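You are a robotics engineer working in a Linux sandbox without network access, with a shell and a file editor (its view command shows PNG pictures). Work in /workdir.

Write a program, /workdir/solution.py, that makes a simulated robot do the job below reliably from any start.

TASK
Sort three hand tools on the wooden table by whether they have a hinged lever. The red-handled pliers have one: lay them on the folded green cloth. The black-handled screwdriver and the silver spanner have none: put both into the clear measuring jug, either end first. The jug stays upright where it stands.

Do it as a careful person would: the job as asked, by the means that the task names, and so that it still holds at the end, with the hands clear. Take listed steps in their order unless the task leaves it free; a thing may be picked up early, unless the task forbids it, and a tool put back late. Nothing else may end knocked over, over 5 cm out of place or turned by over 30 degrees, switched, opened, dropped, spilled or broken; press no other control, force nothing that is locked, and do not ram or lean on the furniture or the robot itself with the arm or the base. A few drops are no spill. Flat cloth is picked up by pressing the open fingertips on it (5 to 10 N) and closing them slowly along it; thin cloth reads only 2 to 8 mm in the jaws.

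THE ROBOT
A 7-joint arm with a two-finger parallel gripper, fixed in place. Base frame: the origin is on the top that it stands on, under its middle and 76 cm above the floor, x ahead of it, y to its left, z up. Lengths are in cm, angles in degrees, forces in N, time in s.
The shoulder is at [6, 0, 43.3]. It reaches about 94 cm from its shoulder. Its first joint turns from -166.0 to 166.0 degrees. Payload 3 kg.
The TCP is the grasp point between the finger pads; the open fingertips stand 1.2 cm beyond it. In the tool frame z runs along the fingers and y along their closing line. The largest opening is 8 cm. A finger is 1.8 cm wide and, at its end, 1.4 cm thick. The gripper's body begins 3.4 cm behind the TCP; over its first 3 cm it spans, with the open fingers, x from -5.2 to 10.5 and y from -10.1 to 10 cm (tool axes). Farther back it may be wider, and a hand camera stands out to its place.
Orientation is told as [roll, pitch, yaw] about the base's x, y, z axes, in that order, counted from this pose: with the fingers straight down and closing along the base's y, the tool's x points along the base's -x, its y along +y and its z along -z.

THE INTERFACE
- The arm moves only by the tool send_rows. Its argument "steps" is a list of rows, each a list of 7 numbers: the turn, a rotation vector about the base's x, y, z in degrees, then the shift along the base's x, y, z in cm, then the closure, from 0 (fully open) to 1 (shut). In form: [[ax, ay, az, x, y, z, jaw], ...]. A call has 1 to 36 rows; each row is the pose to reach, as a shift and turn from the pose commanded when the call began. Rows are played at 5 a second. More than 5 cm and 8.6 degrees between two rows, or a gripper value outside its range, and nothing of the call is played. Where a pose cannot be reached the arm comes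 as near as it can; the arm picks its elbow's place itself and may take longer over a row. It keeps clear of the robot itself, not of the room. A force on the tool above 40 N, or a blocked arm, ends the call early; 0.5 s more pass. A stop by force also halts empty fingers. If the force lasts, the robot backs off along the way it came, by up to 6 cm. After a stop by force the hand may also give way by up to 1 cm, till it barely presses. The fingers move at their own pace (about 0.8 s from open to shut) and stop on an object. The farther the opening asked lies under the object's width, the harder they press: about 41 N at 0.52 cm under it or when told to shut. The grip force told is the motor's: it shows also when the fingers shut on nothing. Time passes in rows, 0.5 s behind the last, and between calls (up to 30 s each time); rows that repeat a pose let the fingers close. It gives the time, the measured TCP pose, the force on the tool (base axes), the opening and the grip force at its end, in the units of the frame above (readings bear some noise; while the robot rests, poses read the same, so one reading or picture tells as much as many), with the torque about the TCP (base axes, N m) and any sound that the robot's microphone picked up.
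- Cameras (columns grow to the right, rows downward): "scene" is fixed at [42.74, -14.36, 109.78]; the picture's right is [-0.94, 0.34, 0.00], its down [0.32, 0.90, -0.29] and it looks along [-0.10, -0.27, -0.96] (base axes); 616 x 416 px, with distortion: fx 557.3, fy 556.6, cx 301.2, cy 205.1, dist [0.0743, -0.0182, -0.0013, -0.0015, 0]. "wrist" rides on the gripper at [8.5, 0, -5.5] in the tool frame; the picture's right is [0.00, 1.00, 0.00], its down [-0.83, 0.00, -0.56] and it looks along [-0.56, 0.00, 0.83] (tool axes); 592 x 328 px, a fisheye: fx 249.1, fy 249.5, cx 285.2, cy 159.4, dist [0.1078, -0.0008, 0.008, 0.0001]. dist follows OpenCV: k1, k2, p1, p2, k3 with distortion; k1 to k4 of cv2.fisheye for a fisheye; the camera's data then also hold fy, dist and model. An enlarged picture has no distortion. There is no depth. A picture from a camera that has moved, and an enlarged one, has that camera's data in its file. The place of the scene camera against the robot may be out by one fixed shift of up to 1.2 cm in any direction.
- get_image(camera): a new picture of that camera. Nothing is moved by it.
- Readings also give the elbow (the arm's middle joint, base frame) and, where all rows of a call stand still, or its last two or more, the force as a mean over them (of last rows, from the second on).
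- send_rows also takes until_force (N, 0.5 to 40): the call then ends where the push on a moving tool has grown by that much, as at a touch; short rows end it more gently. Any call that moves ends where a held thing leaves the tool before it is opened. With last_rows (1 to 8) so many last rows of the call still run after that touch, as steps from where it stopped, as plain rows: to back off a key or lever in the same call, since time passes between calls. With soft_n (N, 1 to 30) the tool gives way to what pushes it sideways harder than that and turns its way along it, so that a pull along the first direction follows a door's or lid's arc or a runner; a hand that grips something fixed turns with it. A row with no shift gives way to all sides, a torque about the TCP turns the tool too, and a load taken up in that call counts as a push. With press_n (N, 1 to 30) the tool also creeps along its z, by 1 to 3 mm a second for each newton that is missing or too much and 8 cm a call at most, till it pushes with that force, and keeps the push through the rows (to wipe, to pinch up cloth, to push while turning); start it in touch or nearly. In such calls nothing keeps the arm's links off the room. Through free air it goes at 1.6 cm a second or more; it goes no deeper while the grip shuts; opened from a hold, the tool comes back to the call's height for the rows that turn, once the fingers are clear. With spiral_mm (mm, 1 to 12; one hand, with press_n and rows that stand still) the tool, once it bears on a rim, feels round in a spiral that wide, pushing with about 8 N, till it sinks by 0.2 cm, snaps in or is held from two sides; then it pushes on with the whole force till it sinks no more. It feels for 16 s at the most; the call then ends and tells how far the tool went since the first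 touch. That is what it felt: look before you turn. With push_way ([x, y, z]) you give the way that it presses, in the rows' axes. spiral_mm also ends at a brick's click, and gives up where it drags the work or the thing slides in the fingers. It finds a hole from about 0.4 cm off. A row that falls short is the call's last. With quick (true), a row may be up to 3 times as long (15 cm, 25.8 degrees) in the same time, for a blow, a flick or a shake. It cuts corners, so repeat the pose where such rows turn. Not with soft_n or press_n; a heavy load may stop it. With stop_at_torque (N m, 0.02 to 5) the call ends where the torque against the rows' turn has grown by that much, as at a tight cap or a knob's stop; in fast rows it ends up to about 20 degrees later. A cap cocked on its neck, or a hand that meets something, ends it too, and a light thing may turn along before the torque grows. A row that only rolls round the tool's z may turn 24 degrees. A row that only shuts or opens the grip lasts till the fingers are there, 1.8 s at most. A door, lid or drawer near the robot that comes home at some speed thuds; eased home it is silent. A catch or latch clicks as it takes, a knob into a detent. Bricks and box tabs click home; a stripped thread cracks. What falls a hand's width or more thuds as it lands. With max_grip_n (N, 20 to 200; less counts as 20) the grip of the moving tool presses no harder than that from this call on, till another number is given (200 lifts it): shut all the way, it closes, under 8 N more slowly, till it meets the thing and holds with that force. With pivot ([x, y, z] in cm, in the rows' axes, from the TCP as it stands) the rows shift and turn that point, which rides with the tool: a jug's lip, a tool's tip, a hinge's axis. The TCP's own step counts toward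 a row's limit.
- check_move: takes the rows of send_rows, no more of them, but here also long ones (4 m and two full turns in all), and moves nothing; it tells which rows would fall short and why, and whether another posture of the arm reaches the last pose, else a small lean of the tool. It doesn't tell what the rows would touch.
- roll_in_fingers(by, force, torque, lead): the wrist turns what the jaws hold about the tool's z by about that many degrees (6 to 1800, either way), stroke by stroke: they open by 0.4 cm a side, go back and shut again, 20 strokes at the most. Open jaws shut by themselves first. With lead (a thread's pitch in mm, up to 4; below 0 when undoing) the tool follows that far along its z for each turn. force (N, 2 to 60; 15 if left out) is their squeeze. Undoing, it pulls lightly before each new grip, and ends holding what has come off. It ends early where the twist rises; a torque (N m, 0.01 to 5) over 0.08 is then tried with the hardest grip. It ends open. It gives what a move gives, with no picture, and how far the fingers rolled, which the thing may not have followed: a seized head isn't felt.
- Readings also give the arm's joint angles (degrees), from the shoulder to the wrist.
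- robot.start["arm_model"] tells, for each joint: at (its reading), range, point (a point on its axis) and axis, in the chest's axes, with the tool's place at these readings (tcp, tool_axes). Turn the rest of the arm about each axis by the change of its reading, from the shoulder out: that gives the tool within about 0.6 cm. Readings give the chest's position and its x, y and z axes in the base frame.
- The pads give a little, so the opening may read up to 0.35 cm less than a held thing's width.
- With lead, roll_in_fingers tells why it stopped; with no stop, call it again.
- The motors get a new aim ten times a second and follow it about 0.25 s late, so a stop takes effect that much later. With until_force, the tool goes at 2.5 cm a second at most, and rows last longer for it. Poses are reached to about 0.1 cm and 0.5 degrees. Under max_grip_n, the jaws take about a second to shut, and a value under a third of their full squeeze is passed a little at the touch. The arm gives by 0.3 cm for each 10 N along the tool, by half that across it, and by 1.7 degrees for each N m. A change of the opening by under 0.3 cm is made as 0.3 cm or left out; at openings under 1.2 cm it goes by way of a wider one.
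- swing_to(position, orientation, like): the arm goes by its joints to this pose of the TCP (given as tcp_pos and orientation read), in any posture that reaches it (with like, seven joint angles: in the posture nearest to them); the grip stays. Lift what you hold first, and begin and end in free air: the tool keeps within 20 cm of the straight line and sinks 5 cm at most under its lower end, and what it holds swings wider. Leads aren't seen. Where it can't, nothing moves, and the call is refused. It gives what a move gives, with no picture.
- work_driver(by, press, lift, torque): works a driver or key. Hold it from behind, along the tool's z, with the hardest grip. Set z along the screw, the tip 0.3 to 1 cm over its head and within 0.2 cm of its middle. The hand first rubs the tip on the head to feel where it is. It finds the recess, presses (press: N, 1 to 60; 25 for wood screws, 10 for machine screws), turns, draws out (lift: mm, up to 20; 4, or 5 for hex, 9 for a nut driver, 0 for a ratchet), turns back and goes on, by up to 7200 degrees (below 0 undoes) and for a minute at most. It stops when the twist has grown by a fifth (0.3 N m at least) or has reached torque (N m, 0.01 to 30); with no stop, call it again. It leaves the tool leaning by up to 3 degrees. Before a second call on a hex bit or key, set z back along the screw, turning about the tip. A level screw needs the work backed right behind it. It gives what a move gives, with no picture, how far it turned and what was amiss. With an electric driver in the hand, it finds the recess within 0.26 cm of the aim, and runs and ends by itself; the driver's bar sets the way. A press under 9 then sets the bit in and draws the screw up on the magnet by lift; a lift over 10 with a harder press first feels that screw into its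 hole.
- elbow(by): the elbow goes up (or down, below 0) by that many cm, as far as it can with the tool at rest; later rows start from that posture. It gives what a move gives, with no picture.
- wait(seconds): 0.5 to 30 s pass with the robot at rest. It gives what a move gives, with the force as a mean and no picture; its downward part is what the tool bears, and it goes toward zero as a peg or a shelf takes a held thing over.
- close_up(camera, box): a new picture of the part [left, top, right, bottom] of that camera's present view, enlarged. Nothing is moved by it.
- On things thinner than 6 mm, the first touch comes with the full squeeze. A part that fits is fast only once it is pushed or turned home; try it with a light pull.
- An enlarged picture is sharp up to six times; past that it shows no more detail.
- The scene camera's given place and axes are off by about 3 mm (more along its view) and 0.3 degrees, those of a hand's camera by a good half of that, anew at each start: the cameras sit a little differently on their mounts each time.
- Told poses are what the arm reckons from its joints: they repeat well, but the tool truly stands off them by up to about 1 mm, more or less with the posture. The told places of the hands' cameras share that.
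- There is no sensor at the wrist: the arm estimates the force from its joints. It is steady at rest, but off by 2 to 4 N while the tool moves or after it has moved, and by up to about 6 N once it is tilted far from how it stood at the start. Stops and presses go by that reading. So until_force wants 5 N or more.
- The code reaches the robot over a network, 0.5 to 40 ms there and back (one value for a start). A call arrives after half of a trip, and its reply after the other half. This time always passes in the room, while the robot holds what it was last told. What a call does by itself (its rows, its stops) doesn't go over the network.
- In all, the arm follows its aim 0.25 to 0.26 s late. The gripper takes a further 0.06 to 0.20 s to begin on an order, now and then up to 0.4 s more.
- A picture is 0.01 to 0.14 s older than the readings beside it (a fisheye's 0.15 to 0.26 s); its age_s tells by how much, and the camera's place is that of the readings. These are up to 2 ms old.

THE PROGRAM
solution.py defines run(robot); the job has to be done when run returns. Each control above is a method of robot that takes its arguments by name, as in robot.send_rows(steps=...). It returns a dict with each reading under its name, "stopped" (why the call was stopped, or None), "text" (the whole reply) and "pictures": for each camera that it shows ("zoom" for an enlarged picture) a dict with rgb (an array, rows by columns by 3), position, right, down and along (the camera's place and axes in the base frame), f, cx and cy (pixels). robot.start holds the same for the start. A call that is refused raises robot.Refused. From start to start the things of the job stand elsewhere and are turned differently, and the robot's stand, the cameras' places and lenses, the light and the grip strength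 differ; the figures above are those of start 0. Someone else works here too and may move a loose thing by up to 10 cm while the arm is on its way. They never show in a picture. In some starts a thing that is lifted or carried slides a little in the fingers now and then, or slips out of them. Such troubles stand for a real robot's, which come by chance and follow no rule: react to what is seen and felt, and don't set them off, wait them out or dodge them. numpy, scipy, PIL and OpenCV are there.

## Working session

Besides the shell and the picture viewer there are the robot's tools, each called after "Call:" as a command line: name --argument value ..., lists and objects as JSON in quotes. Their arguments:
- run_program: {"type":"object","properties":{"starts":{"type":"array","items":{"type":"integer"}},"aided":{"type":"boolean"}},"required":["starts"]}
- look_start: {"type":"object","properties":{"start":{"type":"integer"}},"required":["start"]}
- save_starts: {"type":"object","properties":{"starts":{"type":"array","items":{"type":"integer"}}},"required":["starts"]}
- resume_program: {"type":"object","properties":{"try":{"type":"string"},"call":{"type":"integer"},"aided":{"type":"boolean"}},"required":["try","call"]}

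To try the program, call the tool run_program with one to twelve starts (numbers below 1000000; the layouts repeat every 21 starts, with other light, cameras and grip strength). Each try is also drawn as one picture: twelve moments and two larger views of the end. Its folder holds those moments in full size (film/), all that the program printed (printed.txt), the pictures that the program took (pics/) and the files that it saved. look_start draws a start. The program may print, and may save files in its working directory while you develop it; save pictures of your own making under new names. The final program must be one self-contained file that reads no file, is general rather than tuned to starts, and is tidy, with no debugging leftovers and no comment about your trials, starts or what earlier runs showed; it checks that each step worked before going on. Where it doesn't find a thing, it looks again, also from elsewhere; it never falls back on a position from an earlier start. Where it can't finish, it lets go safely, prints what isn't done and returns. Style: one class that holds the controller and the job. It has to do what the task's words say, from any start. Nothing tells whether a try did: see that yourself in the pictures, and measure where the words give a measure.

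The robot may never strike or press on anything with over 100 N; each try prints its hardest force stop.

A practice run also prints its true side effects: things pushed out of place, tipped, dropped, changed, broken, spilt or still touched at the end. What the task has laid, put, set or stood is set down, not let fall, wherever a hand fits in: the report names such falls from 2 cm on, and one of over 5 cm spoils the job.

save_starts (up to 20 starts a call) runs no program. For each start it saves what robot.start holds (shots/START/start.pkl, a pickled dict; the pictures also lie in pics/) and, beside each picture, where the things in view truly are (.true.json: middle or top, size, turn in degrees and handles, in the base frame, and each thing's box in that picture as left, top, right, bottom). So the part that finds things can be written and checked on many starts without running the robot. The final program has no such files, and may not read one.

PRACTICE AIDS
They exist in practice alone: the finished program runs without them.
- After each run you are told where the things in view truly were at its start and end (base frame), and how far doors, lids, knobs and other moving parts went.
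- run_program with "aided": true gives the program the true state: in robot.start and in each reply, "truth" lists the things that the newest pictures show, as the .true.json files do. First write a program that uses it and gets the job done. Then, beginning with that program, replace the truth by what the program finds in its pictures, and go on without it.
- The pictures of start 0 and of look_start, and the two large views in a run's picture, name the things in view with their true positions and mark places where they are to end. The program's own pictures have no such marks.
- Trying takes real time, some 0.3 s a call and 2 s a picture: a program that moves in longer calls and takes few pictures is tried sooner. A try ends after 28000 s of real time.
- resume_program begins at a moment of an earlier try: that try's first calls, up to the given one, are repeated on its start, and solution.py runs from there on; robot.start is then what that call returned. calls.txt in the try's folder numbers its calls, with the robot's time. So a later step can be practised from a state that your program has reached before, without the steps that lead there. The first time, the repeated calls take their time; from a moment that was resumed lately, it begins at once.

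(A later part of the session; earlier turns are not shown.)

```bash
cd /workdir && cat dev/src/50_job.py
```

```text
    # ------------------------------------------------------------------ finding the things

    def prepared(self, view, name, pose=None):
        """A picture made ready for finding a thing: blank where it shows another in the hand.

        For a tool the cloth shows as table, and gives the level if the pose is on it.
        """
        tone, level = view["tone"].copy(), 0.0
        if name in TOOLS and "cloth" in self.things:
            cloth = silhouette(view, [placed(1.1 * tool_points("cloth"), *frame_of(self.things["cloth"]))])
            tone[cloth & (tone @ GREEN > 0.5)] = 0.0
            level = 0.0 if pose is None else self.resting_frame(name, pose)[0][2]
        if self.held and self.held.name != name:
            parts = [placed(part, self.held.position, self.held.axes) for part in tool_parts(self.held.name)]
            tone[silhouette(view, [placed(part, *self.measured_pose()) for part in parts])] = np.nan
        return dict(view, tone=tone, position=view["position"] - level * UP)

    def spot(self, name, view, centre, reach, extra=0.0):
        """Look for a thing round a centre. A score of `extra` over a sure find is noted and given; else 0."""
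        found = candidates(self.prepared(view, name), name, centre, reach)
        if not found or found[0][0] < SURE[name] + extra:
            return 0.0
        score, pose = found[0]
        self.note(name, sharpen(self.prepared(view, name, pose), name, pose))
        return score

    def confirm(self, name, view):
        """Whether a near picture shows a thing, at least in part, where it was; its pose is made exact."""
        before = np.append(self.things[name], self.spread * (name == "pliers"))
        near = self.prepared(view, name, before)
        score = polish(near, name, before, 0.5, partly=True)[1]
        if not self.spot(name, view, before, 14, extra=max(0.0, score + 0.1 - SURE[name])):
            if score < SURE_NEAR[name]:
                self.surveyed.discard(name)
                return False
            self.note(name, sharpen(near, name, before))
        return is_near(self.things[name], before, 1.5, np.inf if name == "jug" else 8)

    def note(self, name, pose):
        if name == "jug" and not is_near(pose, self.things.get(name), 2.0):
            self.handle_yaw = None
        if name == "pliers":
            self.spread = abs(pose[3])
        self.things[name] = pose[:3]

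    def moved_things(self, names):
        """Those of these things that the scene camera newly shows away from their places."""
        view = self.picture("scene")
        moved = set()
        for name in self.things.keys() & names:
            pose = self.things[name]
            found = candidates(self.prepared(view, name), name, pose, 14)
            there = [score for score, other in found if is_near(other, pose, 2.5)]
            if found and found[0][0] > max([SURE[name]] + there) + 0.05:
                # What has raised an alarm once and is still there has been looked into.
                if not any(is_near(found[0][1], other, 1.5) for other in self.alarms):
                    self.alarms.append(found[0][1])
                    moved.add(name)
        return moved

    def park(self, side):
        """Raise the hand and bring it near the stand, turned aside from the scene camera's view."""
        yaws = np.arange(-180, 180, 30)
        position = self.shoulder + 42 * heading(bearing(self.middle - self.shoulder) + side) + 12 * UP
        return self.travel_to_best(np.tile(position, (len(yaws), 1)), aim(yaws, 0.0), np.zeros(len(yaws)))

    def leads(self, name):
        """Places to look for a thing: where it was, what the scene camera suggests, then all over."""
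        if name in self.things:
            yield self.things[name]
        for side in (None, -45, 45):
            if side is None or self.park(side):
                view = self.prepared(self.picture("scene"), name)
                for score, pose in candidates(view, name, self.middle, SEARCH_REACH)[:2]:
                    if score > SURE[name] - 0.1:
                        yield pose
        for place in self.middle + 27 * heading(np.arange(0, 360, 60)):
            if np.linalg.norm((place - self.shoulder)[:2]) > 25:
                yield place

    def look_for(self, name, place, extra=0.0):
        """Look down on a place, and follow up if a thing shows near it; gives the picture over it, or None."""
        known = name not in TOOLS and place is self.things.get(name)
        for _ in range(3):
            if not self.hover_over(frame_of(place)[0]):
                break
            view = self.picture("wrist")
            score = self.spot(name, view, place, 14 if known else 26, extra)
            if not (score or known and self.confirm(name, view)):
                break
            if is_near(self.things[name], place, 7):
                return view
            place, known = self.things[name], name not in TOOLS or score > SURE[name] + 0.12
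        return None

    def find(self, name):
        """Bring the wrist camera over a thing; gives the picture that shows it, or None."""
        tried = []
        for place in self.leads(name):
            if not any(is_near(place, other, 6) for other in tried):
                tried.append(place)
                if view := self.look_for(name, place):
                    return view
        # A thing that lies awkwardly shows less clearly, so the likeliest place gets a second look.
        view = None if name in self.delivered else self.look_for(name, tried[0], -0.08)
        if view is None:
            self.things.pop(name, None)
        return view

    def survey(self, name):
        """Find a thing and map what stands round it; True if it was found."""
        view = self.find(name)
        if view:
            for other, pose in self.things.items():
                if other != name and is_near(pose, self.things[name], 30):
                    self.spot(other, view, pose, 18, extra=0.12)
            views = self.stereo_pictures(view)
            self.map_clutter(views, self.things[name])
            if name == "jug":
                self.handle_yaw = handle_yaw(views, self.things[name])
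        self.surveyed.add(name)
        return view is not None

    def in_place(self, name):
        """Look whether a tool is where it belongs."""
        view = self.find(GOALS[name])
        if view is None:
            return False
        if name == "pliers":
            return (self.spot(name, view, self.things["cloth"], 14)
                    and self.cloth_margin(placed(tool_points(name), *frame_of(self.things[name]))).min() > -2.5)
        tools = {name, *self.jug_contents}
        outside = {tool for tool in tools if self.spot(tool, view, self.things["jug"], 26, extra=0.04)}
        views = self.stereo_pictures(view)
        for tool in tools:
            score, top = standing_tool(views, tool, self.things["jug"])
            if tool in outside:
                self.jug_contents.pop(tool, None)
                self.done.discard(tool)
            elif score > SURE_IN_JUG[tool]:
                self.jug_contents[tool] = top
                self.things.pop(tool, None)
        return name in self.jug_contents

    # ------------------------------------------------------------------ handling the tools

    def doubted_before(self, name):
        """Note that a near look disagrees with the survey of a thing; True if the last one did too."""
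        before = name in self.unclear
        self.unclear.add(name)
        return before

    def take(self, name, grasps):
        """Grip a tool in the first hold that the arm reaches, looking at it again on the way down."""
        self.opening = max(hold.opening for hold, _ in grasps[:8])
        index = self.reach([move for _, move in grasps])
        if index is None:
            self.missed_holds += {self.grip_key(hold) for hold, _ in grasps[:8]}
            raise RuntimeError(f"the arm did not reach the {name}")
        hold = grasps[index][0]
        self.opening = hold.opening
        surveyed = self.things[name]
        if not self.confirm(name, self.picture("wrist")):
            if not (self.doubted_before(name) and is_near(self.things[name], surveyed, 2.5)):
                raise RuntimeError(f"the {name} did not show where it was seen before")
            self.things[name] = surveyed
        self.unclear.discard(name)
        self.delivered.discard(name)
        position, axes = self.hand_on(hold, self.things[name])
        self.follow(position + 4 * UP, axes, 2.5)
        if not self.follow(position, axes, 1.0, until_force=TOUCH):
            self.shift(0.1 * UP)
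        # A finger may come down on the edge of the cloth.
        allowed = 0.6 + SIZES["cloth"][2] * (-5 < self.cloth_margin(position) < 5)
        if self.reading["tcp_pos"][2] < position[2] + allowed:
            gap = self.set_opening(0.0 if hold.push is None else hold.opening)
            if abs(gap - hold.width) < 0.15 * hold.width + 0.25:
                self.held = hold._replace(width=gap)
                return
            if name == "spanner" and 0.25 < gap < 1.0:
                self.tip_over(hold.opening)
                self.surveyed.discard(name)
                raise RuntimeError("the spanner stood on its edge and was tipped over")
        self.set_opening(hold.opening)
        self.shift(LOOK_HEIGHT * UP, 2.0)
        self.missed_holds.append(self.grip_key(hold))
        self.surveyed.discard(name)
        raise RuntimeError(f"the fingers did not get the {name}")

    def tip_over(self, opening):
        """Push over what stands on its edge between the fingers, with one fingertip and toward the freer side."""
        self.set_opening(opening)
        self.shift(1.3 * UP, 1.0)
        sides = np.outer([-1, 1], self.axes[:, 1]) * (opening / 2 + 1.3)
        room = self.clearance(placed(self.body_points(), self.position + sides, self.axes), ["spanner"]).min(1)
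        self.shift(sides[room.argmax()], 1.0, until_force=TOUCH)
        self.shift(LOOK_HEIGHT * UP, 2.0)

    def check_hold(self, view):
        """See how a tool with a handle sits in the fingers, and note it if it has slid or pivoted."""
        hold, (position, hand) = self.held, self.measured_pose()
        slides, sags, pivots = combinations(np.arange(-3, 3.1, 0.5), [-1, -0.5, 0, 0.5], np.arange(-60, 61, 4))
        turned = turn([0, 1, 0], pivots)
        offsets = hold.position + slides[:, None] * hold.axes[:, 0] + sags[:, None] * hold.axes[:, 2]
        offsets, axes = (turned @ offsets[..., None])[..., 0], turned @ hold.axes
        scores = match(self.prepared(view, hold.name), hold.name, position + offsets @ hand.T, hand @ axes,
                       0.3, 0.5, partly=True)
        changes = np.abs(slides) / 3 + np.abs(sags) + np.abs(pivots) / 50
        best = np.argmax(scores - 0.15 * changes - 0.08 * (changes > 0))
        if scores[best] > SURE[hold.name]:
            self.held = hold._replace(position=offsets[best], axes=axes[best])

    def let_go(self, way):
        """Open the fingers and leave along a way."""
        opening = self.held.opening
        self.release()
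        self.set_opening(opening)
        self.follow(way, self.axes, 2.0)

    def back_out(self, move):
        """Leave again by what is left of a move's way."""
        self.follow(move.way[move.way[:, 2] > self.position[2] - 0.5], move.axes, 2.0)

    def lower(self, move):
        """From the outer end of a move, lower the held tool until it rests; gives how far short that is."""
        if not self.follow(np.vstack([move.way[-2::-1], move.position]), move.axes, 1.0, until_force=TOUCH):
            self.shift(0.2 * UP)
        return np.linalg.norm(self.measured_pose()[0] - move.position)

    def carry(self, moves):
        """Carry the held tool to the outer end of the first of these moves that the arm can make."""
        index = self.reach(moves)
        self.require(index is not None, f"no way was found to set the {self.held.name} down")
        return moves[index]

    def lay_on_table(self):
        move = self.carry(self.table_moves(self.held))
        self.lower(move)
        self.let_go(move.way)

    def cloth_shows_between_handles(self, view):
        """Whether the cloth's place shows green and no table past the held pliers, which may hide its edges."""
        top = table_grid((0, 0), 6, 1.0) + SIZES["cloth"][2] * UP
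        tone = tone_at(view, placed(top, *frame_of(self.things["cloth"])))
        return np.count_nonzero(tone @ GREEN > 1.0) > 20 + 10 * np.count_nonzero(table_likeness(tone) > 0.5)

    def still_there(self, goal):
        """Look whether the cloth or the jug is where it is expected, and how the tool sits in the hand.

        If it shows nowhere, the step ends for a new survey; after that the survey is trusted.
        """
        view = self.picture("wrist")
        if self.held.name != "spanner":
            self.check_hold(view)
        found = self.confirm(goal, view)
        if goal in self.surveyed:
            return found
        self.require(goal == "cloth" and self.cloth_shows_between_handles(view) or self.doubted_before(goal),
                     f"the {goal} did not show where it was seen before")
        self.surveyed.add(goal)
        return True

    def line_up(self):
        """From close by, go to the outer end of a move that takes the held tool to its place."""
        moves = self.final_moves(self.held)
        yaw = yaw_and_swing(self.axes)[0]
        moves.sort(key=lambda move: move.cost + abs(wrap(yaw_and_swing(move.axes)[0] - yaw)) / 40)
        for move in moves[:12]:
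            if self.glide(move.way[-1], move.axes, [*move.way[-2::-1], move.position]):
                return move
        return self.carry(moves)

    def deliver(self):
        """Bring the held tool down on the cloth or into the jug, and let it go."""
        name, goal = self.held.name, GOALS[self.held.name]
        for attempt in range(5):
            if goal == "jug":
                self.face_jug()
            else:
                self.carry(self.cloth_moves(self.held))
            if not self.still_there(goal):
                continue
            move = self.line_up()
            if self.moved_things([goal]):
                continue
            if self.lower(move) > 2.3:
                if goal == "jug":
                    tip = self.position + self.axes @ self.lower_end(self.held)[0]
                    self.jug_snags.append(tip - self.things["jug"] * [1, 1, 0])
            elif not self.moved_things([goal]):
                self.let_go(move.way)
                self.delivered.add(name)
                self.jug_snags.clear()
                self.relocations.clear()
                return
            self.back_out(move)
            if attempt:
                break
        self.surveyed.discard(goal)
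        raise RuntimeError(f"the {name} could not be set down at the {goal}")

    def face_jug(self):
        """Carry the tool up to the jug, with the hand still so steep that the camera sees the jug."""
        moves = self.jug_moves(self.held)
        self.require(moves, f"no way was found to stand the {self.held.name} in the jug")
        yaw, above = yaw_and_swing(moves[0].axes)[0], moves[0].way[-1]
        tilts, backs = combinations([0, 10, 20, 30], [0, 5, 10])
        positions = (above - 0.4 * tilts[:, None] * heading(yaw)
                     - backs[:, None] * heading(bearing(above - self.shoulder)))
        looks = self.best_moves(tilts / 30 + backs / 10, positions, aim(yaw, tilts), positions[:, None])
        self.carry([move for _, move in looks])

    def slide(self):
        """Slide the tool over the table and leave it there, however it may shift in the fingers."""
        moves = self.slide_moves(self.held)[:8]
        move = next((move for move in moves if self.playable(move.position[None], move.axes[None])), None)
        hold, self.held = self.held, None
        if move:
            self.shift(UP * np.clip(move.position[2] - self.position[2], -0.4, 0.0))
            self.follow(move.position, move.axes, 1.0, until_force=2 * TOUCH)
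        self.held = hold
        self.let_go(self.position + LOOK_HEIGHT * UP)

    # ------------------------------------------------------------------ the job

    def advance(self, name, use):
        """Take a tool for a use and bring it to its place or to a better spot; False if it can't be taken."""
        if use != "slide" and self.overhung(name) and self.advance(name, "slide"):
            return True
        final = use == "deliver"
        grip, endings, finish = {"deliver": (FINAL_USE[name], self.final_moves, self.deliver),
                                 "lay aside": ("flat", self.table_moves, self.lay_on_table),
                                 "slide": ("slide", self.slide_moves, self.slide)}[use]
        grasps = self.plan(name, grip, endings) if final or self.relocations[name] < MAX_RELOCATIONS else []
        if not grasps:
            return False
        self.take(name, grasps)
        self.relocations[name] += not final
        if use != "slide":
            del self.things[name]
            self.shift(5 * UP, 1.5)
        finish()
        return True

    def step(self):
        """Clear up after the last step and check it, then take the next; False if there is none."""
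        if self.held:
            self.lay_on_table()
        moved = self.moved_things(SURE.keys() - self.jug_contents.keys())
        self.surveyed -= moved
        self.handled |= {name for name in self.done if name in moved}
        for name in TOOLS:
            if name in self.handled:
                self.done.discard(name)
                # Pliers that have merely fallen on the cloth are still to be laid down.
                if (is_near(self.things[name], self.things.get(GOALS[name]), 18)
                        and (name != "pliers" or name in self.delivered) and self.in_place(name)):
                    self.done.add(name)
                self.handled.remove(name)
        left = [name for name in TOOLS if name not in self.done]
        needed = list(dict.fromkeys([GOALS[name] for name in left[::-1]] + left[::-1]))
        for name in needed:
            if name not in self.surveyed:
                self.survey(name)
        left = [name for name in left if {name, GOALS[name]} <= self.things.keys()]
        return any(self.advance(name, use) for name, use in ORDER if name in left)

    def withdraw(self):
        """Leave the hand empty and well above everything; a tool still held is set down where it is."""
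        try:
            if self.held:
                self.shift(-UP * self.position[2], 1.0, until_force=TOUCH)
                self.let_go(self.position + LOOK_HEIGHT * UP)
            self.shift(UP * max(0.0, 30 - self.position[2]))
        except Exception as trouble:
            print(f"While withdrawing: {trouble}.")

    def run(self):
        self.shift(UP * max(0.0, 48 - self.position[2]))
        view = self.picture("scene")
        for name in SURE:
            found = candidates(view, name, self.middle, SEARCH_REACH)
            if found and found[0][0] > SURE[name]:
                self.note(name, found[0][1])
        fresh_looks = 1
        for _ in range(MAX_STEPS):
            try:
                if not self.step():
                    if len(self.done) == len(TOOLS) or not fresh_looks:
                        break
                    fresh_looks -= 1
                    self.surveyed.clear()
                    self.missed_holds.clear()
            except Exception as trouble:
                print(f"Starting this step afresh: {trouble}.")
        self.withdraw()
        for name in TOOLS:
            if name not in self.done:
                print(f"Not done: the {name} could not be brought to the {GOALS[name]}.")
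```

```bash
cd /workdir && cat dev/src/40_plan.py
```

```text
    # ------------------------------------------------------------------ planning

    def crowding(self, points, ignore=()):
        """The cost of having each set of points (n, m, 3) near other things; infinite if too near."""
        room = (self.clearance(points, ignore) - np.clip(0.3 + 0.1 * points[..., 2], 0.3, 1.2)).min(-1)
        return np.where((room > 0) & (points[..., 2].min(-1) > -0.5), np.maximum(0, 1 - room / 2.5) ** 2, np.inf)

    def best_moves(self, costs, positions, axes, ways, keep=400):
        """Those of the cheaper hand poses that the arm reaches, as (index, move), best first."""
        order = np.argsort(costs)[:keep]
        order = order[np.isfinite(costs[order])]
        if not len(order):
            return []
        joints, posture_costs = self.postures(positions[order], axes[order])
        reached = self.refine(joints, ways[order, -1], axes[order], 15)[1]
        totals = np.where(reached, costs[order] + posture_costs, np.inf)
        return [(order[k], Move(totals[k], positions[order[k]], axes[order[k]], ways[order[k]]))
                for k in np.argsort(totals) if np.isfinite(totals[k])]

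    def hand_on(self, hold, poses):
        """The hand's positions and axes when the tool that it holds lies at these poses."""
        position, axes = self.resting_frame(hold.name, poses)
        axes = axes @ hold.axes.T
        return position - axes @ hold.position, axes

    def holds(self, name, use):
        """The ways to take hold of a tool on the table for a use, with their costs.

        To hold it upright the fingers slant toward its far end, and the camera looks along it.
        """
        for x, width, cost in GRIPS[use][name]:
            if use == "upright":
                turns = [(180 * (x < 0), tilt, abs(tilt + 37) / 25) for tilt in (-43, -37, -31)]
            elif use == "flat":
                turns = [(side, tilt, abs(tilt) / 45) for side in (0, 180) for tilt in (-35, -18, 0, 18)]
            else:
                turns = [(side + skew, tilt, abs(tilt) / 45 + abs(skew) / 25)
                         for side in (0, 180) for skew in (0, -20, 20) for tilt in (-47, -35, -18, 0, 18, 30)]
            for (yaw, tilt, extra), spare in itertools.product(turns, (2.6, 1.4)):
                span = width + 2 * self.widening(name, x) + abs(wrap(yaw, 180)) / 25
                axes, opening = aim(yaw, tilt), min(span + spare, MAX_OPENING)
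                # For the spanner's thin ring the fingertips go right down to the table.
                height = 0.1 * (name != "spanner" or use != "upright") - (hand_points(opening, 30) @ axes[2]).min()
                if opening > span + 0.8:
                    yield (cost + extra + (2.6 + span - opening) / 2,
                           Hold(name, -np.array([x, 0, height]) @ axes, axes.T, width, opening))
        if use == "slide":
            yield from self.rakes(name)
            yield from self.drags(name)

    def rakes(self, name):
        """Holds with both fingertips on one side of a tool, with their costs."""
        for (x, face, opening), side, yaw, tilt in itertools.product(RAKES[name], (1, -1), (90, -90),
                                                                     (-28, -20, 0, 20, 28)):
            axes = aim(yaw, tilt)
            points = hand_points(opening, 0.4) @ axes.T
            height = 0.1 - points[:, 2].min()
            fingers = points[(points[:, 2] + height < SIZES[name][2]) & (np.abs(points[:, 1]) < 3)]
            y = side * (face + np.sign(face) * self.widening(name, x) + 0.45 - (side * fingers[:, 1]).min())
            yield (1.0 + abs(tilt) / 45 + (face < 0),
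                   Hold(name, -np.array([x, y, height]) @ axes, axes.T, opening, opening, -side * np.eye(3)[1]))

    @staticmethod
    def drags(name):
        """Holds with the shut fingertips pressed on a tool's top, with their costs."""
        for (x, top), yaw, tilt in itertools.product(DRAGS[name], (90, -90), (-33, 28)):
            axes = aim(yaw, tilt)
            edge = axes @ [0.9 * np.sign(-axes[2, 0]), 0, 1.2]
            yield 4.0, Hold(name, (edge - [x, 0, top - 0.25]) @ axes, axes.T, 0.0, 0.0)

    @staticmethod
    def grip_key(hold):
        """What tells one way of holding a tool from another, whatever the opening."""
        return hold.name, *(hold.position @ hold.axes)[:2].round(1), hold.axes.tobytes()

    def overhung(self, name):
        """Whether a tool that is lifted straight up would meet the jug or the robot's stand."""
        raised = placed(tool_points(name), *self.resting_frame(name, self.things[name])) + 5 * UP
        return (box_distance(raised, *STAND_BOXES[0]).min() < 0.3
                or "jug" in self.things and self.thing_distance("jug", raised).min() < 0.0)

    def grasps(self, name, use):
        """The holds in which a tool can be taken where it lies, each with its move, best first."""
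        pose = self.things[name]
        ignore = [name, "cloth"] if self.cloth_margin(pose) > 0 else [name]
        misses = Counter(self.missed_holds)
        options = [(cost + 2 * misses[self.grip_key(hold)], hold) for cost, hold in self.holds(name, use)
                   if misses[self.grip_key(hold)] < 2]
        if not options:
            return []
        costs, holds = zip(*options)
        positions, axes = map(np.array, zip(*[self.hand_on(hold, pose) for hold in holds]))
        descents = positions[:, None] + LOOK_HEIGHT * UP * [[0], [0.5], [1]]
        costs = np.array(costs) + [self.crowding(placed(hand_points(hold.opening), descent, hand), ignore).max()
                                   for hold, descent, hand in zip(holds, descents, axes)]
        return [(holds[index], move) for index, move in self.best_moves(costs, positions, axes, descents[:, 2:])]

    def cloth_moves(self, hold):
        """Moves that lay the pliers on the cloth; under the robot's stand they slide in level."""
        centre, cloth_axes = frame_of(self.things["cloth"])
        x, y, yaws = combinations(np.arange(-3, 3.1, 1.5), np.arange(-3, 3.1, 1.5), np.arange(0, 360, 15))
        poses = self.things["cloth"] + np.stack([x, y, yaws], -1) @ cloth_axes.T
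        overhang = -self.cloth_margin(placed(tool_points("pliers"), *frame_of(poses))).min(1)
        costs = 0.5 * np.maximum(overhang, 0) ** 2 + 0.06 * (x ** 2 + y ** 2)
        cheap = np.argsort(costs)[:300]
        positions, axes = self.hand_on(hold, poses[cheap])
        body = self.body_points(hold)
        outward = unit(centre - np.clip(centre, *np.array(STAND_BOXES[0]) * [1, 1, 0]) + 1e-3 * heading(0))
        moves = []
        for slide in (0, 4, 8, 12):
            ways = positions[:, None] + slide * outward + UP * [[1.2], [LOOK_HEIGHT]]
            crowding = np.max([self.crowding(placed(body, position, axes), ["pliers", "cloth"])
                               for position in (positions, ways[:, 0], ways.mean(1), ways[:, 1])], 0)
            moves += [move for _, move in self.best_moves(costs[cheap] + crowding + slide / 12, positions, axes, ways)]
            if any(move.cost < 1.5 + slide / 12 for move in moves):
                break
        return sorted(moves, key=lambda move: move.cost)

    def jug_obstacles(self):
        """Balls (x, y, z, radius) in the jug, counted from its foot, that a tool has to pass.

        The lower end of a tool in it may have stayed near the middle or slid on to the far wall.
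        """
        balls = [np.append(snag, 1.0) for snag in self.jug_snags]
        for (tool, top), back in itertools.product(self.jug_contents.items(), (-0.5, 2.0, 4.5)):
            along = unit(top + back * unit(top * [1, 1, 0]) - JUG_FLOOR * UP)
            balls += [np.append(top - (BALLS[tool][-1, 0] - x) * along, radius) for x, _, radius in BALLS[tool]]
        return np.reshape(balls, (-1, 4))

    @staticmethod
    def lower_end(hold):
        """The held tool's far end and the direction toward it, in the tool frame."""
        length, _, height = SIZES[hold.name]
        along = hold.axes[:, 0] * np.sign(hold.position @ hold.axes[:, 0])
        return hold.position + length * along + height / 2 * hold.axes[:, 2], along

    def jug_moves(self, hold):
        """Moves that stand the tool in the jug on its far end, clear of what is in it already."""
        tip, along = self.lower_end(hold)
        centre, balls = self.things["jug"] * [1, 1, 0], BALLS[hold.name]
        spots = np.vstack([np.zeros(3)] + [size * heading(np.arange(0, 360, 30)) for size in (1.2, 2.2, 3.0)])
        yaws, leans, picks = combinations(np.arange(-105, 106, 15), [-6, 0, 6, 12], np.arange(len(spots)))
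        axes = aim(yaws + bearing(centre - self.shoulder), np.degrees(np.arctan2(along[0], along[2])) + leans)
        # The tool goes in along its own length, through one point of the jug's mouth.
        down = axes @ along
        mouths, slopes = spots[picks] + JUG_HEIGHT * UP, (down / down[:, 2:])[:, None]
        tips = mouths + slopes[:, 0] * (JUG_FLOOR - JUG_HEIGHT)
        inside = tips[:, None] - balls[:, :1] * down[:, None] + balls[:, 1:2] * axes[:, None, :, 1]
        entering = inside + slopes * (JUG_HEIGHT - inside[..., 2:])
        walls = np.interp(inside[..., 2], [0, JUG_HEIGHT], [JUG_FOOT, JUG_RIM])
        # Brushing the wall does less harm than meeting the rim.
        margin = np.minimum(JUG_RIM - 0.3 - np.linalg.norm(entering[..., :2], axis=-1),
                            walls + 0.3 - np.linalg.norm(inside[..., :2], axis=-1))
        margin = (margin - balls[:, 2]).min(1)
        costs = np.where(margin > 1.2, np.maximum(0, 4 - margin) ** 2 / 8, np.inf)
        obstacles = self.jug_obstacles()
        passing = inside[:, :, None] + slopes[:, None] * np.maximum(obstacles[:, 2] - inside[..., 2:], 0)[..., None]
        gaps = np.linalg.norm(passing - obstacles[:, :3], axis=-1) - obstacles[:, 3] - balls[:, 2:]
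        costs += 1.5 * np.maximum(0, 1.5 - gaps.min((1, 2), initial=np.inf)) ** 2
        some, moves = np.flatnonzero(np.isfinite(costs)), []
        ways = centre + mouths - axes @ tip - 3.5 * down
        # If the hand cannot come down all the way, the tool is let go just over the jug's floor.
        for short in (0.0, 0.9, 1.7, 2.8):
            positions = (centre + tips - axes @ tip - short * down)[some]
            crowding = self.crowding(placed(hand_points(hold.opening, 3.0), positions, axes[some]), [hold.name])
            moves += self.best_moves(costs[some] + crowding + short ** 2, positions, axes[some], ways[some, None])
            if any(move.cost < 2.5 + short for _, move in moves):
                break
        return sorted((move for _, move in moves), key=lambda move: move.cost)

    def table_costs(self, hold, poses, use):
        """The cost of leaving a tool at these poses on the table, to take it again for a use."""
        name = hold.name
        spine = placed(np.outer([-1, -0.5, 0, 0.5, 1], [SIZES[name][0], 0, 0]), *frame_of(poses))
        room = self.table_room(spine, [name]).min(1)
        distance = np.linalg.norm((poses - self.things.get(name, self.position))[:, :2], axis=1)
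        costs = (np.maximum(0, 8 - room) / 4 + distance / 50
                 + ((np.linalg.norm((poses - self.shoulder)[:, :2], axis=1) - 57) / 14) ** 2)
        costs[room < SIZES[name][1] + 1] = np.inf
        costs[np.argsort(costs)[500:]] = np.inf
        some = np.isfinite(costs)
        if some.any():
            costs[some] += self.crowding(placed(self.body_points(hold), *self.hand_on(hold, poses[some])), [name])
            later = min(self.holds(name, use), key=lambda entry: entry[0])[1]
            positions, axes = self.hand_on(later, poses[some])
            trouble = 2 * self.crowding(placed(hand_points(MAX_OPENING, 3.0), positions, axes), [name])
            costs[some] += np.minimum(trouble + self.postures(positions, axes)[1], 8)
        return costs

    def table_moves(self, hold):
        """Moves that lay the tool on the bare table, where it can be taken up in a better way."""
        poses = np.stack(combinations(np.arange(-20.0, 90, 5), np.arange(-80, 81, 5), np.arange(0, 360, 30)), -1)
        costs = self.table_costs(hold, poses, FINAL_USE[hold.name])
        positions, axes = self.hand_on(hold, poses)
        return [move for _, move in self.best_moves(costs, positions, axes, positions[:, None] + 6 * UP)]

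    def slide_moves(self, hold):
        """Moves that slide the tool straight over the table to where there is more room for it."""
        start = self.things[hold.name]
        lengths, yaws = combinations([5, 9, 13, 17], np.arange(0, 360, 15))
        shifts = lengths[:, None] * heading(yaws)
        costs = self.table_costs(hold, start + shifts, "flat")
        if hold.push is not None:
            costs[heading(yaws - start[2]) @ hold.push < 0.9] = np.inf
        body = self.body_points(hold._replace(opening=hold.width))
        room = [self.clearance(placed(body, *self.hand_on(hold, start + part * shifts)), [hold.name]).min(1)
                for part in (0, 0.25, 0.5, 0.75)]
        costs[np.min(room, 0) < np.minimum(room[0], 1.5) - 0.2] = np.inf
        positions, axes = self.hand_on(hold, start + shifts)
        return [move for _, move in self.best_moves(costs, positions, axes, positions[:, None] + 6 * UP)]

    def final_moves(self, hold):
        return self.cloth_moves(hold) if hold.name == "pliers" else self.jug_moves(hold)

    def plan(self, name, use, endings):
        """Grasps for a use from which there are `endings` (moves for a hold), the best pair first."""
        rated, ends = [], {}
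        for hold, move in self.grasps(name, use):
            key = self.grip_key(hold)
            if key not in ends and len(ends) < 10 and not (len(rated) > 2 and move.cost > rated[0][0] - 1):
                ends[key] = min((end.cost for end in endings(hold)), default=np.inf)
            if np.isfinite(ends.get(key, np.inf)):
                rated = sorted(rated + [(move.cost + ends[key], hold, move)], key=lambda entry: entry[0])
        return [entry[1:] for entry in rated]
```

```bash
cd /workdir && cat dev/src/30_class.py
```

```text
class ToolSorter:
    """The controller and the job."""

    def __init__(self, robot):
        self.robot = robot
        self.reading = robot.start
        self.position, self.axes = self.measured_pose()
        self.opening = MAX_OPENING
        model = robot.start["arm_model"]
        self.model = {key: np.array(value, float) for key, value in model.items()}
        self.shoulder = self.model["point"][0] + robot.start["chest position"]
        self.low_limits, self.high_limits = (self.model["range"] + [8, -8]).T.copy()
        self.low_limits[[1, 3]] = -50, 33
        self.mid_roll = self.model["range"][6].mean()
        self.camera_place = (robot.start["pictures"]["wrist"]["position"] - self.position) @ self.axes
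        self.camera_errors = [0.0]
        self.table_tones = {"scene": [], "wrist": []}
        scene = robot.start["pictures"]["scene"]
        self.middle = scene["position"] - scene["along"] * scene["position"][2] / scene["along"][2]
        self.things = {}
        self.handle_yaw = None
        self.spread = 0.0
        self.jug_contents, self.jug_snags = {}, []
        self.relocations = Counter()
        self.surveyed, self.handled, self.delivered, self.done = set(), set(), set(), set()
        self.missed_holds, self.alarms, self.unclear = [], [], set()
        self.held = None
        self.seen_free = np.zeros(GRID_SHAPE, bool)
        self.seen_blocked = np.zeros(GRID_SHAPE, bool)
        self.bare_table = np.zeros(GRID_SHAPE[:2], bool)
        self.clutter_distance = np.full(GRID_SHAPE, 50.0, np.float32)

    # ------------------------------------------------------------------ the arm's kinematics

    def forward(self, joints):
        """For postures (n, 7): the TCP, the hand's axes, and a point and the axis of each joint."""
        axes = np.tile(np.eye(3), (len(joints), 1, 1))
        shift = np.tile(np.array(self.robot.start["chest position"], float), (len(joints), 1))
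        pivots, directions = [], []
        for point, axis, change in zip(self.model["point"], unit(self.model["axis"]),
                                       (joints - self.model["at"]).T):
            pivots.append(axes @ point + shift)
            directions.append(axes @ axis)
            axes = axes @ turn(axis, change)
            shift = pivots[-1] - axes @ point
        hand = Rotation.from_matrix(self.model["tool_axes"].T).as_matrix()
        return axes @ self.model["tcp"] + shift, axes @ hand, np.stack(pivots, 1), np.stack(directions, 1)

    def refine(self, joints, position, axes, rounds=40):
        """Postures near the given ones for these hand poses, and whether each reaches its pose."""
        joints = np.clip(joints, self.low_limits, self.high_limits)
        for done in range(rounds + 1):
            tcp, hand, pivots, directions = self.forward(joints)
            twist = Rotation.from_matrix(axes @ hand.swapaxes(1, 2)).as_rotvec()
            error = np.hstack([position - tcp, 25 * twist])
            size = np.linalg.norm(error, axis=1, keepdims=True)
            if done == rounds:
                return joints, size[:, 0] < 0.1
            error *= np.minimum(1, 12 / (size + 1e-9))
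            jacobian = np.concatenate([np.cross(directions, tcp[:, None] - pivots), 25 * directions], 2)
            wish = np.zeros_like(joints)
            if done < rounds - 10:
                wish[:, 2] = -0.2 * np.radians(joints[:, 2])
            free = np.ones_like(joints)
            for _ in range(2):
                usable = jacobian * free[..., None]
                rest = error - np.einsum("nj,nji->ni", wish, usable)
                weights = np.linalg.solve(usable.swapaxes(1, 2) @ usable + 2 * np.eye(6), rest[..., None])
                step = np.degrees(wish * free + (usable @ weights)[..., 0])
                free *= ~((joints <= self.low_limits) & (step < 0) | (joints >= self.high_limits) & (step > 0))
            joints = np.clip(joints + step, self.low_limits, self.high_limits)

    def wrist_roll(self, position, axes, near):
        """The angle of the last joint, the one nearest to `near`, once the hand is set upright."""
        return near + wrap(bearing(position - self.shoulder) - yaw_and_swing(axes)[0] - near)

    def present_roll(self):
        return self.wrist_roll(self.position, self.axes, self.joints[4] + self.joints[6])

    def upright(self, position, roll):
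        """The axes of the upright hand at a position, for an angle of the last joint."""
        return aim(bearing(position - self.shoulder) - roll, 0.0)

    def postures(self, position, axes):
        """The posture in which the upright hand tilts into each pose, and its cost (infinite if none).

        A posture costs more the more it is twisted and the closer it comes to a joint's limit.
        """
        offset = position - 21 * axes[:, :, 2] - self.shoulder
        stretch = np.clip(np.hypot(offset[:, 0], offset[:, 1]), 20, 72)
        roll = self.wrist_roll(position, axes, self.mid_roll)
        joints = np.zeros((len(position), 7))
        joints[:, 0], joints[:, 5], joints[:, 6] = bearing(offset), 55, roll
        joints[:, 1], joints[:, 3] = 1.3 * stretch - 35, 190 - 1.6 * stretch
        joints, reached = self.refine(joints, position, axes)
        slack = np.minimum(joints - self.low_limits, self.high_limits - joints)
        cost = (((roll - self.mid_roll) / 160) ** 4 + (joints[:, 2] / 60) ** 2 + (joints[:, 4] / 140) ** 2
                + np.clip(1 - joints[:, 5] / 25, 0, 1) + 0.6 * (np.maximum(0, 1 - slack / 12) ** 2).sum(1))
        within_roll = np.minimum(np.abs(roll - self.mid_roll), np.abs(joints[:, 6] - self.mid_roll) + 12) < 153
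        possible = reached & within_roll & (self.arm_clearance(joints) > 1.0)
        return joints, np.where(possible, cost, np.inf)

    # ------------------------------------------------------------------ room to move

    def cloth_margin(self, points):
        """How far inside the cloth's edge points lie, as seen from above."""
        if "cloth" not in self.things:
            return np.full(points.shape[:-1], -np.inf)
        position, axes = frame_of(self.things["cloth"])
        return (SIZES["cloth"][:2] - np.abs((points - position) @ axes)[..., :2]).min(-1)

    def resting_frame(self, name, poses):
        """Position and axes of a thing at these poses; a tool lies higher on the cloth."""
        position, axes = frame_of(poses)
        if name in TOOLS:
            position = position + SIZES["cloth"][2] * UP * (self.cloth_margin(position) > 0)[..., None]
        return position, axes

    def widening(self, name, x):
        """How much farther than in their shut state the pliers' sides lie out, at a place along them."""
        return abs(x - HINGE) * np.tan(np.radians(self.spread) / 2) if name == "pliers" else 0.0

    def thing_distance(self, name, points):
        """Distance of points from a thing. An unseen handle of the jug counts as all round it."""
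        position, axes = self.resting_frame(name, self.things[name])
        if name != "jug":
            length, width, height = SIZES[name]
            width += self.widening(name, -length)
            return box_distance((points - position) @ axes, (-length, -width, -5), (length, width, height))
        local = (points - position) @ turn(UP, self.handle_yaw or 0)
        section = np.stack([np.hypot(local[..., 0], local[..., 1]), np.zeros(local.shape[:-1]), local[..., 2]], -1)
        local = section if self.handle_yaw is None else local
        return np.min([box_distance(section, (-JUG_RIM, -9, -5), (JUG_RIM, 9, JUG_HEIGHT - 3)),
                       box_distance(section, (JUG_RIM - 0.3, -9, 0), (JUG_RIM, 9, JUG_HEIGHT)),
                       box_distance(np.abs(local), (JUG_RIM, -2, 10), (JUG_SPOUT, 2, JUG_HEIGHT)),
                       box_distance(local, (JUG_FOOT, -1.6, -5), (JUG_HANDLE, 1.6, JUG_HANDLE_TOP))]
                      + [np.linalg.norm(points - position - top, axis=-1) - BALLS[tool][-1, 2]
                         for tool, top in self.jug_contents.items()], 0)

    def clearance(self, points, ignore=()):
        """Distance of points from the clutter, the stand and the known things; not from the table."""
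        flat = points.reshape(-1, 3)
        distance = ndimage.map_coordinates(self.clutter_distance, (flat - GRID_LOW).T, order=1, mode="nearest")
        near = flat[:, 0] < STAND_BOXES[0][1][0] + 12
        for low, high in STAND_BOXES:
            distance[near] = np.minimum(distance[near], box_distance(flat[near], low, high))
        for name, pose in self.things.items():
            near = (np.abs(flat[:, 0] - pose[0]) < 22) & (np.abs(flat[:, 1] - pose[1]) < 22)
            if name not in ignore:
                distance[near] = np.minimum(distance[near], self.thing_distance(name, flat[near]))
        return distance.reshape(points.shape[:-1])

    def arm_clearance(self, joints):
        """How far the elbow, forearm and wrist stay from everything, the robot's column included."""
        tcp, hand, pivots, directions = self.forward(joints)
        elbow, wrist, along = pivots[:, 3], pivots[:, 4], hand[:, :, 2]
        # Near the wrist the forearm bulges out along the sixth joint's axis.
        centres = np.stack([elbow + (wrist - elbow) * part + aside * directions[:, 5] for part, aside
                            in ((0, 0), (0.3, 0), (0.55, 6), (0.8, 0), (0.8, 8), (1, 0), (1, 7.5))]
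                           + [tcp - along * back for back in (14, 21, 27)], 1)
        distance = np.minimum(self.clearance(centres), centres[..., 2])
        column = centres[:, 3:] - self.shoulder
        column[..., 2] = np.maximum(column[..., 2], 0)
        distance[:, 3:] = np.minimum(distance[:, 3:], np.linalg.norm(column, axis=-1) - 10)
        return (distance - [11, 9, 7.5, 7, 7, 7, 7, 5, 5.5, 5.5]).min(1)

    def table_room(self, points, ignore=()):
        """How far the table is bare round the place under each point."""
        cells = np.moveaxis(np.indices(GRID_SHAPE[:2] + (1,))[..., 0], 0, -1) + GRID_LOW
        bare = ndimage.binary_closing(self.bare_table, np.ones((9, 9))) & (self.clearance(cells, ignore) > 0)
        return ndimage.map_coordinates(ndimage.distance_transform_edt(bare),
                                       np.moveaxis((points - GRID_LOW)[..., :2], -1, 0), order=1)

    # ------------------------------------------------------------------ moving

    @staticmethod
    def require(condition, trouble):
        """End the present step, which the job then takes up afresh, unless a condition holds."""
        if not condition:
            raise RuntimeError(trouble)

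    @property
    def joints(self):
        return np.array(self.reading["joint angles"], float)

    def measured_pose(self):
        turned = Rotation.from_euler("xyz", self.reading["orientation"], degrees=True).as_matrix()
        return np.array(self.reading["tcp_pos"], float), turned @ FINGERS_DOWN

    def rows(self, positions, axes):
        turns = Rotation.from_matrix(axes @ self.axes.T).as_rotvec(degrees=True)
        for k in range(1, len(turns)):
            # Past half a turn the vector goes on growing; flipped, it would mean the long way round.
            if np.linalg.norm(turns[k] - turns[k - 1]) > 180:
                turns[k] -= 360 * unit(turns[k])
        closure = np.full(len(turns), 1 - self.opening / MAX_OPENING)
        return np.column_stack([turns, positions - self.position, closure]).tolist()

    def follow(self, positions, axes, pace, **options):
        """Go through hand poses at `pace` cm a row, starting and ending softly; True on arrival."""
        positions = np.vstack([self.position, positions])
        axes = np.concatenate([self.axes[None], np.broadcast_to(axes, (len(positions) - 1, 3, 3))])
        turns = Rotation.from_matrix(axes)
        steps = (turns[1:] * turns[:-1].inv()).as_rotvec()
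        lengths = np.maximum(np.linalg.norm(np.diff(positions, axis=0), axis=1),
                             32 * np.linalg.norm(steps, axis=1)) + 1e-6
        marks = np.concatenate([[0], np.cumsum(lengths)])
        for begin, end in itertools.pairwise(np.linspace(0, marks[-1], int(marks[-1] / pace / 30) + 2)):
            count = int(np.ceil((end - begin) / pace)) + 2
            speeds = np.minimum(np.minimum(np.arange(count), np.arange(count)[::-1]) + 1, 2.5)
            parts = np.append(np.cumsum(speeds) / speeds.sum(), [1.0, 1.0])
            place = np.interp(begin + parts * (end - begin), marks, np.arange(len(marks)))
            leg = np.minimum(place.astype(int), len(steps) - 1)
            part = (place - leg)[:, None]
            way = positions[leg] * (1 - part) + positions[leg + 1] * part
            way_axes = (Rotation.from_rotvec(steps[leg] * part) * turns[leg]).as_matrix()
            self.reading = self.robot.send_rows(steps=self.rows(way, way_axes), **options)
            position, hand = self.measured_pose()
            cut_short = self.reading["stopped"] or "out of reach" in self.reading["text"]
            self.position, self.axes = (position, hand) if cut_short else (way[-1], way_axes[-1])
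            self.check_grip()
            turned = Rotation.from_matrix(hand @ way_axes[-1].T).magnitude()
            if self.reading["stopped"] or np.linalg.norm(position - way[-1]) > 0.6 or turned > 0.04:
                return False
        return True

    def shift(self, by, pace=3.0, **options):
        return self.follow(self.position + by, self.axes, pace, **options)

    def set_opening(self, opening):
        """Move the fingers and wait for them; gives the gap that is left. If they catch, the hand eases up."""
        self.opening = opening
        for _ in range(3):
            target = self.position + 0.05 * UP * bool(self.reading["stopped"])
            self.reading = self.robot.send_rows(steps=self.rows(target[None], self.axes[None]) * 7)
            if not self.reading["stopped"]:
                self.position = target
                break
            self.position, self.axes = self.measured_pose()
        return self.reading["finger_gap"]

    def check_grip(self):
        """Notice when the held tool is gone, to be looked for below, or sits otherwise between the fingers."""
        if self.held and abs(self.reading["finger_gap"] - self.held.width) > 0.6:
            gap = self.set_opening(0.0)
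            if gap < 0.15:
                raise RuntimeError(f"the {self.release()} slipped out of the fingers")
            self.held = self.held._replace(width=gap)
            raise RuntimeError(f"the {self.held.name} shifted in the fingers")

    def release(self):
        """Note that the held tool lies about where the hand has it now; gives its name."""
        hold, self.held = self.held, None
        centre = self.position + self.axes @ hold.position
        self.things[hold.name] = np.append(centre[:2], bearing(self.axes @ hold.axes[:, 0]))
        self.surveyed.discard(hold.name)
        self.handled.add(hold.name)
        self.missed_holds = [key for key in self.missed_holds if key[0] != hold.name]
        return hold.name

    def body_points(self, hold=None):
        """Points on the hand and on a tool in it (the held one by default), in the tool frame."""
        hold = hold or self.held
        if hold is None:
            return hand_points(max(self.opening, self.reading["finger_gap"]), 3.0)
        return np.vstack([hand_points(hold.opening, 3.0), placed(tool_points(hold.name), hold.position, hold.axes)])

    def playable(self, positions, axes):
        """Whether the robot says that it can follow these hand poses from where it is."""
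        try:
            answer = self.robot.check_move(steps=self.rows(positions, axes))
        except self.robot.Refused:
            return False
        return not answer["text"].startswith("would fall short")

    def glide(self, position, axes, then=()):
        """Go to a hand pose, rising over what stands in the way; True on arrival.

        Nothing moves unless the arm can make the whole way, and go on through the points `then`.
        """
        parts = np.linspace(0, 1, 29)[:, None]
        way = self.position + (position - self.position) * parts
        rolls = np.interp(parts[:, 0], [0, 1], [self.present_roll(), self.wrist_roll(position, axes, self.mid_roll)])
        swings = yaw_and_swing(self.axes)[1] * (1 - parts) + yaw_and_swing(axes)[1] * parts
        way_axes = Rotation.from_rotvec(swings).as_matrix() @ self.upright(way, rolls)
        points = placed(self.body_points(), way, way_axes)
        lifts = np.arange(0, 36, 2.0)
        room = np.array([np.minimum(self.clearance(points + UP * lift), points[..., 2] + lift - 1).min(1)
                         for lift in lifts])
        free = room > np.minimum(4.0, np.minimum(room[0, 0] + 20 * parts, room[0, -1] + 20 * (1 - parts))).T - 0.1
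        lift = (lifts[free.argmax(0)] * np.maximum(0, 1 - (3 * (parts - parts.T)) ** 2)).max(1)
        way = np.vstack([way + lift[:, None] * UP, position, *then])
        way_axes = np.concatenate([way_axes, [axes] * (1 + len(then))])
        if not (free.any(0).all() and self.playable(way, way_axes)):
            return False
        count = len(parts) + 1
        return self.follow(way[:count], way_axes[:count], 2.8 if self.held else 4.0)

    def turning_place(self, move):
        """Where the upright hand is to turn on its way to a move; with a tool, low over bare table."""
        depth = self.body_points()[:, 2].max()
        lowest = 6 if self.held else np.clip(max(self.position[2], move.way[-1][2]) - depth, 24, 45)
        reaches, yaws, heights = combinations(np.arange(46 if self.held else 58, 67, 4), np.arange(-140, 141, 5),
                                              lowest + np.arange(0, 25, 6))
        feet = self.shoulder * [1, 1, 0] + reaches[:, None] * heading(yaws) + heights[:, None] * UP
        sweep = feet[:, None] + np.vstack([size * heading(np.arange(0, 360, 30)) for size in (4, 9, 14)])
        costs = heights + np.where(self.clearance(sweep).min(1) > 4, 0, 1000)
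        offset = self.held.position if self.held else np.zeros(3)
        for end in (self.position + self.axes @ offset, move.way[-1] + move.axes @ offset):
            risk = 0.0
            if self.held:
                under = np.concatenate([np.linspace(feet, end, 12, axis=1), sweep[:, 12:24]], 1)
                risk = (np.maximum(0, 1 - self.table_room(under) / 14) ** 2).reshape(-1, 2, 12).mean(2)
                risk, costs = risk[:, 0], costs + 60 * risk[:, 1]
            costs = costs + np.linalg.norm((feet - end)[:, :2], axis=1) * (1 + 6 * risk)
        return feet[costs.argmin()] + depth * UP

    def reach(self, moves):
        """Travel to the outer end of the first move that the arm can make; gives its index or None.

        The hand is set upright, turned, and only then tilted, so that the wrist never has to flip.
        """
        if not moves:
            return None
        place = self.turning_place(moves[0])
        roll_limits = self.mid_roll - 138, self.mid_roll + 138
        axes = self.upright(place, np.clip(self.present_roll(), *roll_limits))
        if not self.glide(place, axes):
            self.require(not self.reading["stopped"], "the arm met something on its way")
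            self.shift(6 * UP)
            self.straighten_arm()
            self.require(self.glide(place + 6 * UP, axes), "the arm found no way on")
        if np.abs(self.joints[[2, 4]]).max() > 20:
            self.straighten_arm()
        place = self.position
        for index, move in enumerate(moves[:8]):
            roll = np.clip(self.wrist_roll(move.way[-1], move.axes, self.mid_roll), *roll_limits)
            if (self.glide(place, self.upright(place, roll))
                    and self.glide(move.way[-1], move.axes, [*move.way[-2::-1], move.position])):
                return index
            self.require(not self.reading["stopped"], "the arm met something on its way")
        return None

    def straighten_arm(self):
        """Bring the elbow back into the arm's upright plane; from far off that takes a swing high up."""
        try:
            if abs(self.joints[2]) > 70 and not self.held:
                self.shift(UP * max(0.0, 48 - self.position[2]))
                plain = self.postures(self.position[None], self.axes[None])[0][0]
                self.reading = self.robot.swing_to(position=self.reading["tcp_pos"], like=plain.tolist(),
                                                   orientation=self.reading["orientation"])
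            else:
                self.reading = self.robot.elbow(by=30)
        except self.robot.Refused:
            return
        self.position, self.axes = self.measured_pose()
        self.check_grip()

    def travel_to_best(self, positions, axes, costs):
        """Go to the cheapest of these hand poses that can be reached; True on arrival."""
        moves = self.best_moves(costs, positions, axes, positions[:, None])
        return self.reach([move for _, move in moves]) is not None

    # ------------------------------------------------------------------ looking

    def picture(self, camera):
        if camera == "wrist":
            self.reading = self.robot.wait(seconds=0.5)
            self.position, self.axes = self.measured_pose()
            self.check_grip()
        return self.develop(self.robot.get_image(camera=camera)["pictures"][camera], camera)

    def arm_parts(self):
        """Points round each link of the arm."""
        tcp, hand, pivots, _ = (values[0] for values in self.forward(self.joints[None]))
        chain = [self.shoulder * [1, 1, 0], self.shoulder, pivots[3], pivots[4],
                 tcp - 24 * hand[:, 2], tcp - 8 * hand[:, 2]]
        ball = 9 * unit(box_skin(-np.ones(3), np.ones(3), 0.5))
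        return [np.vstack([start + ball, end + ball]) for start, end in itertools.pairwise(chain)]

    def develop(self, picture, camera):
        """A picture with its log colours added, and its tones as they differ from the table's.

        It is left blank where it shows the robot, and the wrist camera's place is set right.
        """
        colour = cv2.GaussianBlur(np.log(picture["rgb"].astype(np.float32) + 12), (0, 0), 0.6)
        view = dict(picture, colour=colour)
        if camera == "wrist":
            hand, gap = self.measured_pose(), self.reading["finger_gap"]
            if not self.held:
                self.camera_errors.append(camera_error(view, *hand, gap))
            view["position"] = view["position"] + view["down"] * np.nanmedian(self.camera_errors)
            robot = [placed(box_skin(low, high, 0.5), *hand) for low, high in hand_boxes(gap) if high[0] < 2.5]
        else:
            robot = self.arm_parts()
        colour[silhouette(view, robot)] = np.nan
        # Each camera has its own colour cast.
        tone, seen = colour @ TO_TONE, self.table_tones[camera]
        work_area = sample(tone, project(view, table_grid(self.middle, 40, 1.0)))
        if np.isfinite(work_area).mean() > 0.25:
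            seen.append(table_tone(work_area, GREYISH_BROWN, (0.25, 0.08, 0.07)))
        table = table_tone(tone[::2, ::2], np.median(seen or [GREYISH_BROWN], axis=0), (0.08, 0.07))
        return dict(view, tone=tone - table)

    def hover_over(self, target, distance=48.0):
        """Bring the wrist camera over a point, looking down at it past the fingers."""
        outward = bearing(target - self.shoulder)
        slants, yaws = combinations([0, 12, 24, 36], np.arange(-180, 180, 30))
        axes = turn(heading(outward - 90), slants) @ aim(outward + yaws, -26.0)
        sight = axes @ (turn([0, -1, 0], 26.0) @ UP)
        positions = target - distance * sight - axes @ self.camera_place
        room = self.clearance(placed(self.body_points(), positions, axes)).min(1)
        return self.travel_to_best(positions, axes, np.where(room > 4, slants / 25, np.inf))

    def stereo_pictures(self, view):
        """A wrist picture just taken and two more, from the corners of a level triangle."""
        views = [view]
        outward = bearing(self.position - self.shoulder)
        if np.linalg.norm((self.position - self.shoulder)[:2]) > 50:
            outward += 180
        for yaw in (outward + 35, outward - 90):
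            self.shift(heading(yaw) * 11, pace=4.0)
            views.append(self.picture("wrist"))
        return views

    def map_clutter(self, views, centre, reach=45.0, step=0.25):
        """Add what three wrist pictures show of the heights round a centre to the clutter map."""
        first = views[0]
        ground = table_grid(centre, reach, step)
        pixels = project(first, ground)
        heights = surface_heights(views, ground, step)
        woods = [wooden(view["tone"]).astype(np.float32) for view in views]
        wood = sample(woods[0], pixels) > 0.5
        coarse = ground[::4, ::4]
        rays = along_rays(first, coarse, np.arange(0.5, 30)[:, None, None])
        modelled = np.min([self.thing_distance(name, rays) for name in self.things]
                          + [box_distance(rays, *STAND_BOXES[0]),
                             np.linalg.norm((rays - self.shoulder)[..., :2], axis=-1) - 12], axis=(0, 1)) < 0.8
        modelled = cv2.resize(np.uint8(modelled), heights.shape, interpolation=cv2.INTER_NEAREST) > 0
        shown = np.isfinite(sample(first["tone"], pixels)[..., 0] + heights)
        solid = ndimage.binary_opening(~wood & ~modelled & shown, np.ones((5, 5)))
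        # Thin and see-through parts match badly, so a tall reading spreads over all that hangs on it.
        tall = ndimage.grey_opening(np.where(solid & (heights > 5), heights, 0), 5)
        for _ in range(int(6 / step)):
            tall = np.where(tall > 0, tall, ndimage.grey_dilation(tall, 5) * solid)
        level = np.maximum((np.clip(np.nan_to_num(heights), 0, 3) + 0.7) * solid, tall)
        level = np.where(shown & ~modelled, level, np.nan).astype(np.float32)

        low = np.maximum(np.append(np.round(centre[:2] - reach), 0) - GRID_LOW, 0).astype(int)
        part = np.s_[low[0]:low[0] + int(2 * reach), low[1]:low[1] + int(2 * reach), :34]
        cells = np.moveaxis(np.indices(GRID_SHAPE)[(slice(None), *part)], 0, -1) + GRID_LOW
        feet = first["position"] + (cells - first["position"]) * (
            first["position"][2] / np.maximum(first["position"][2] - cells[..., 2:], 1))
        spots = np.float32((feet - ground[0, 0])[..., :2] / step)
        surface = sample(level, spots)
        # Low things may have been moved, so there the newest look counts.
        renewed = (cells[..., 2] < 4) & (sample(np.float32(shown), spots) > 0.99)
        self.seen_blocked[part] &= ~renewed
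        self.seen_free[part] &= ~renewed
        self.seen_blocked[part] |= cells[..., 2] < surface - 0.3
        self.seen_free[part] |= cells[..., 2] > surface + 4.0 * (surface > 0.3) - 0.3
        for view, mask in zip(views, woods):
            table = mask * (cv2.blur(np.nan_to_num(view["tone"][..., 2]), (7, 7)) < 0.11)
            self.bare_table[part[:2]] |= sample(table, project(view, cells[:, :, 0])) > 0.99
            self.seen_free[part] |= (sample(mask, project(view, cells)) > 0.99) & (cells[..., 2] > 4)
        occupied = self.seen_blocked & ~self.seen_free
        if occupied.any():
            self.clutter_distance = ndimage.distance_transform_edt(~occupied).astype(np.float32) - 0.5
```

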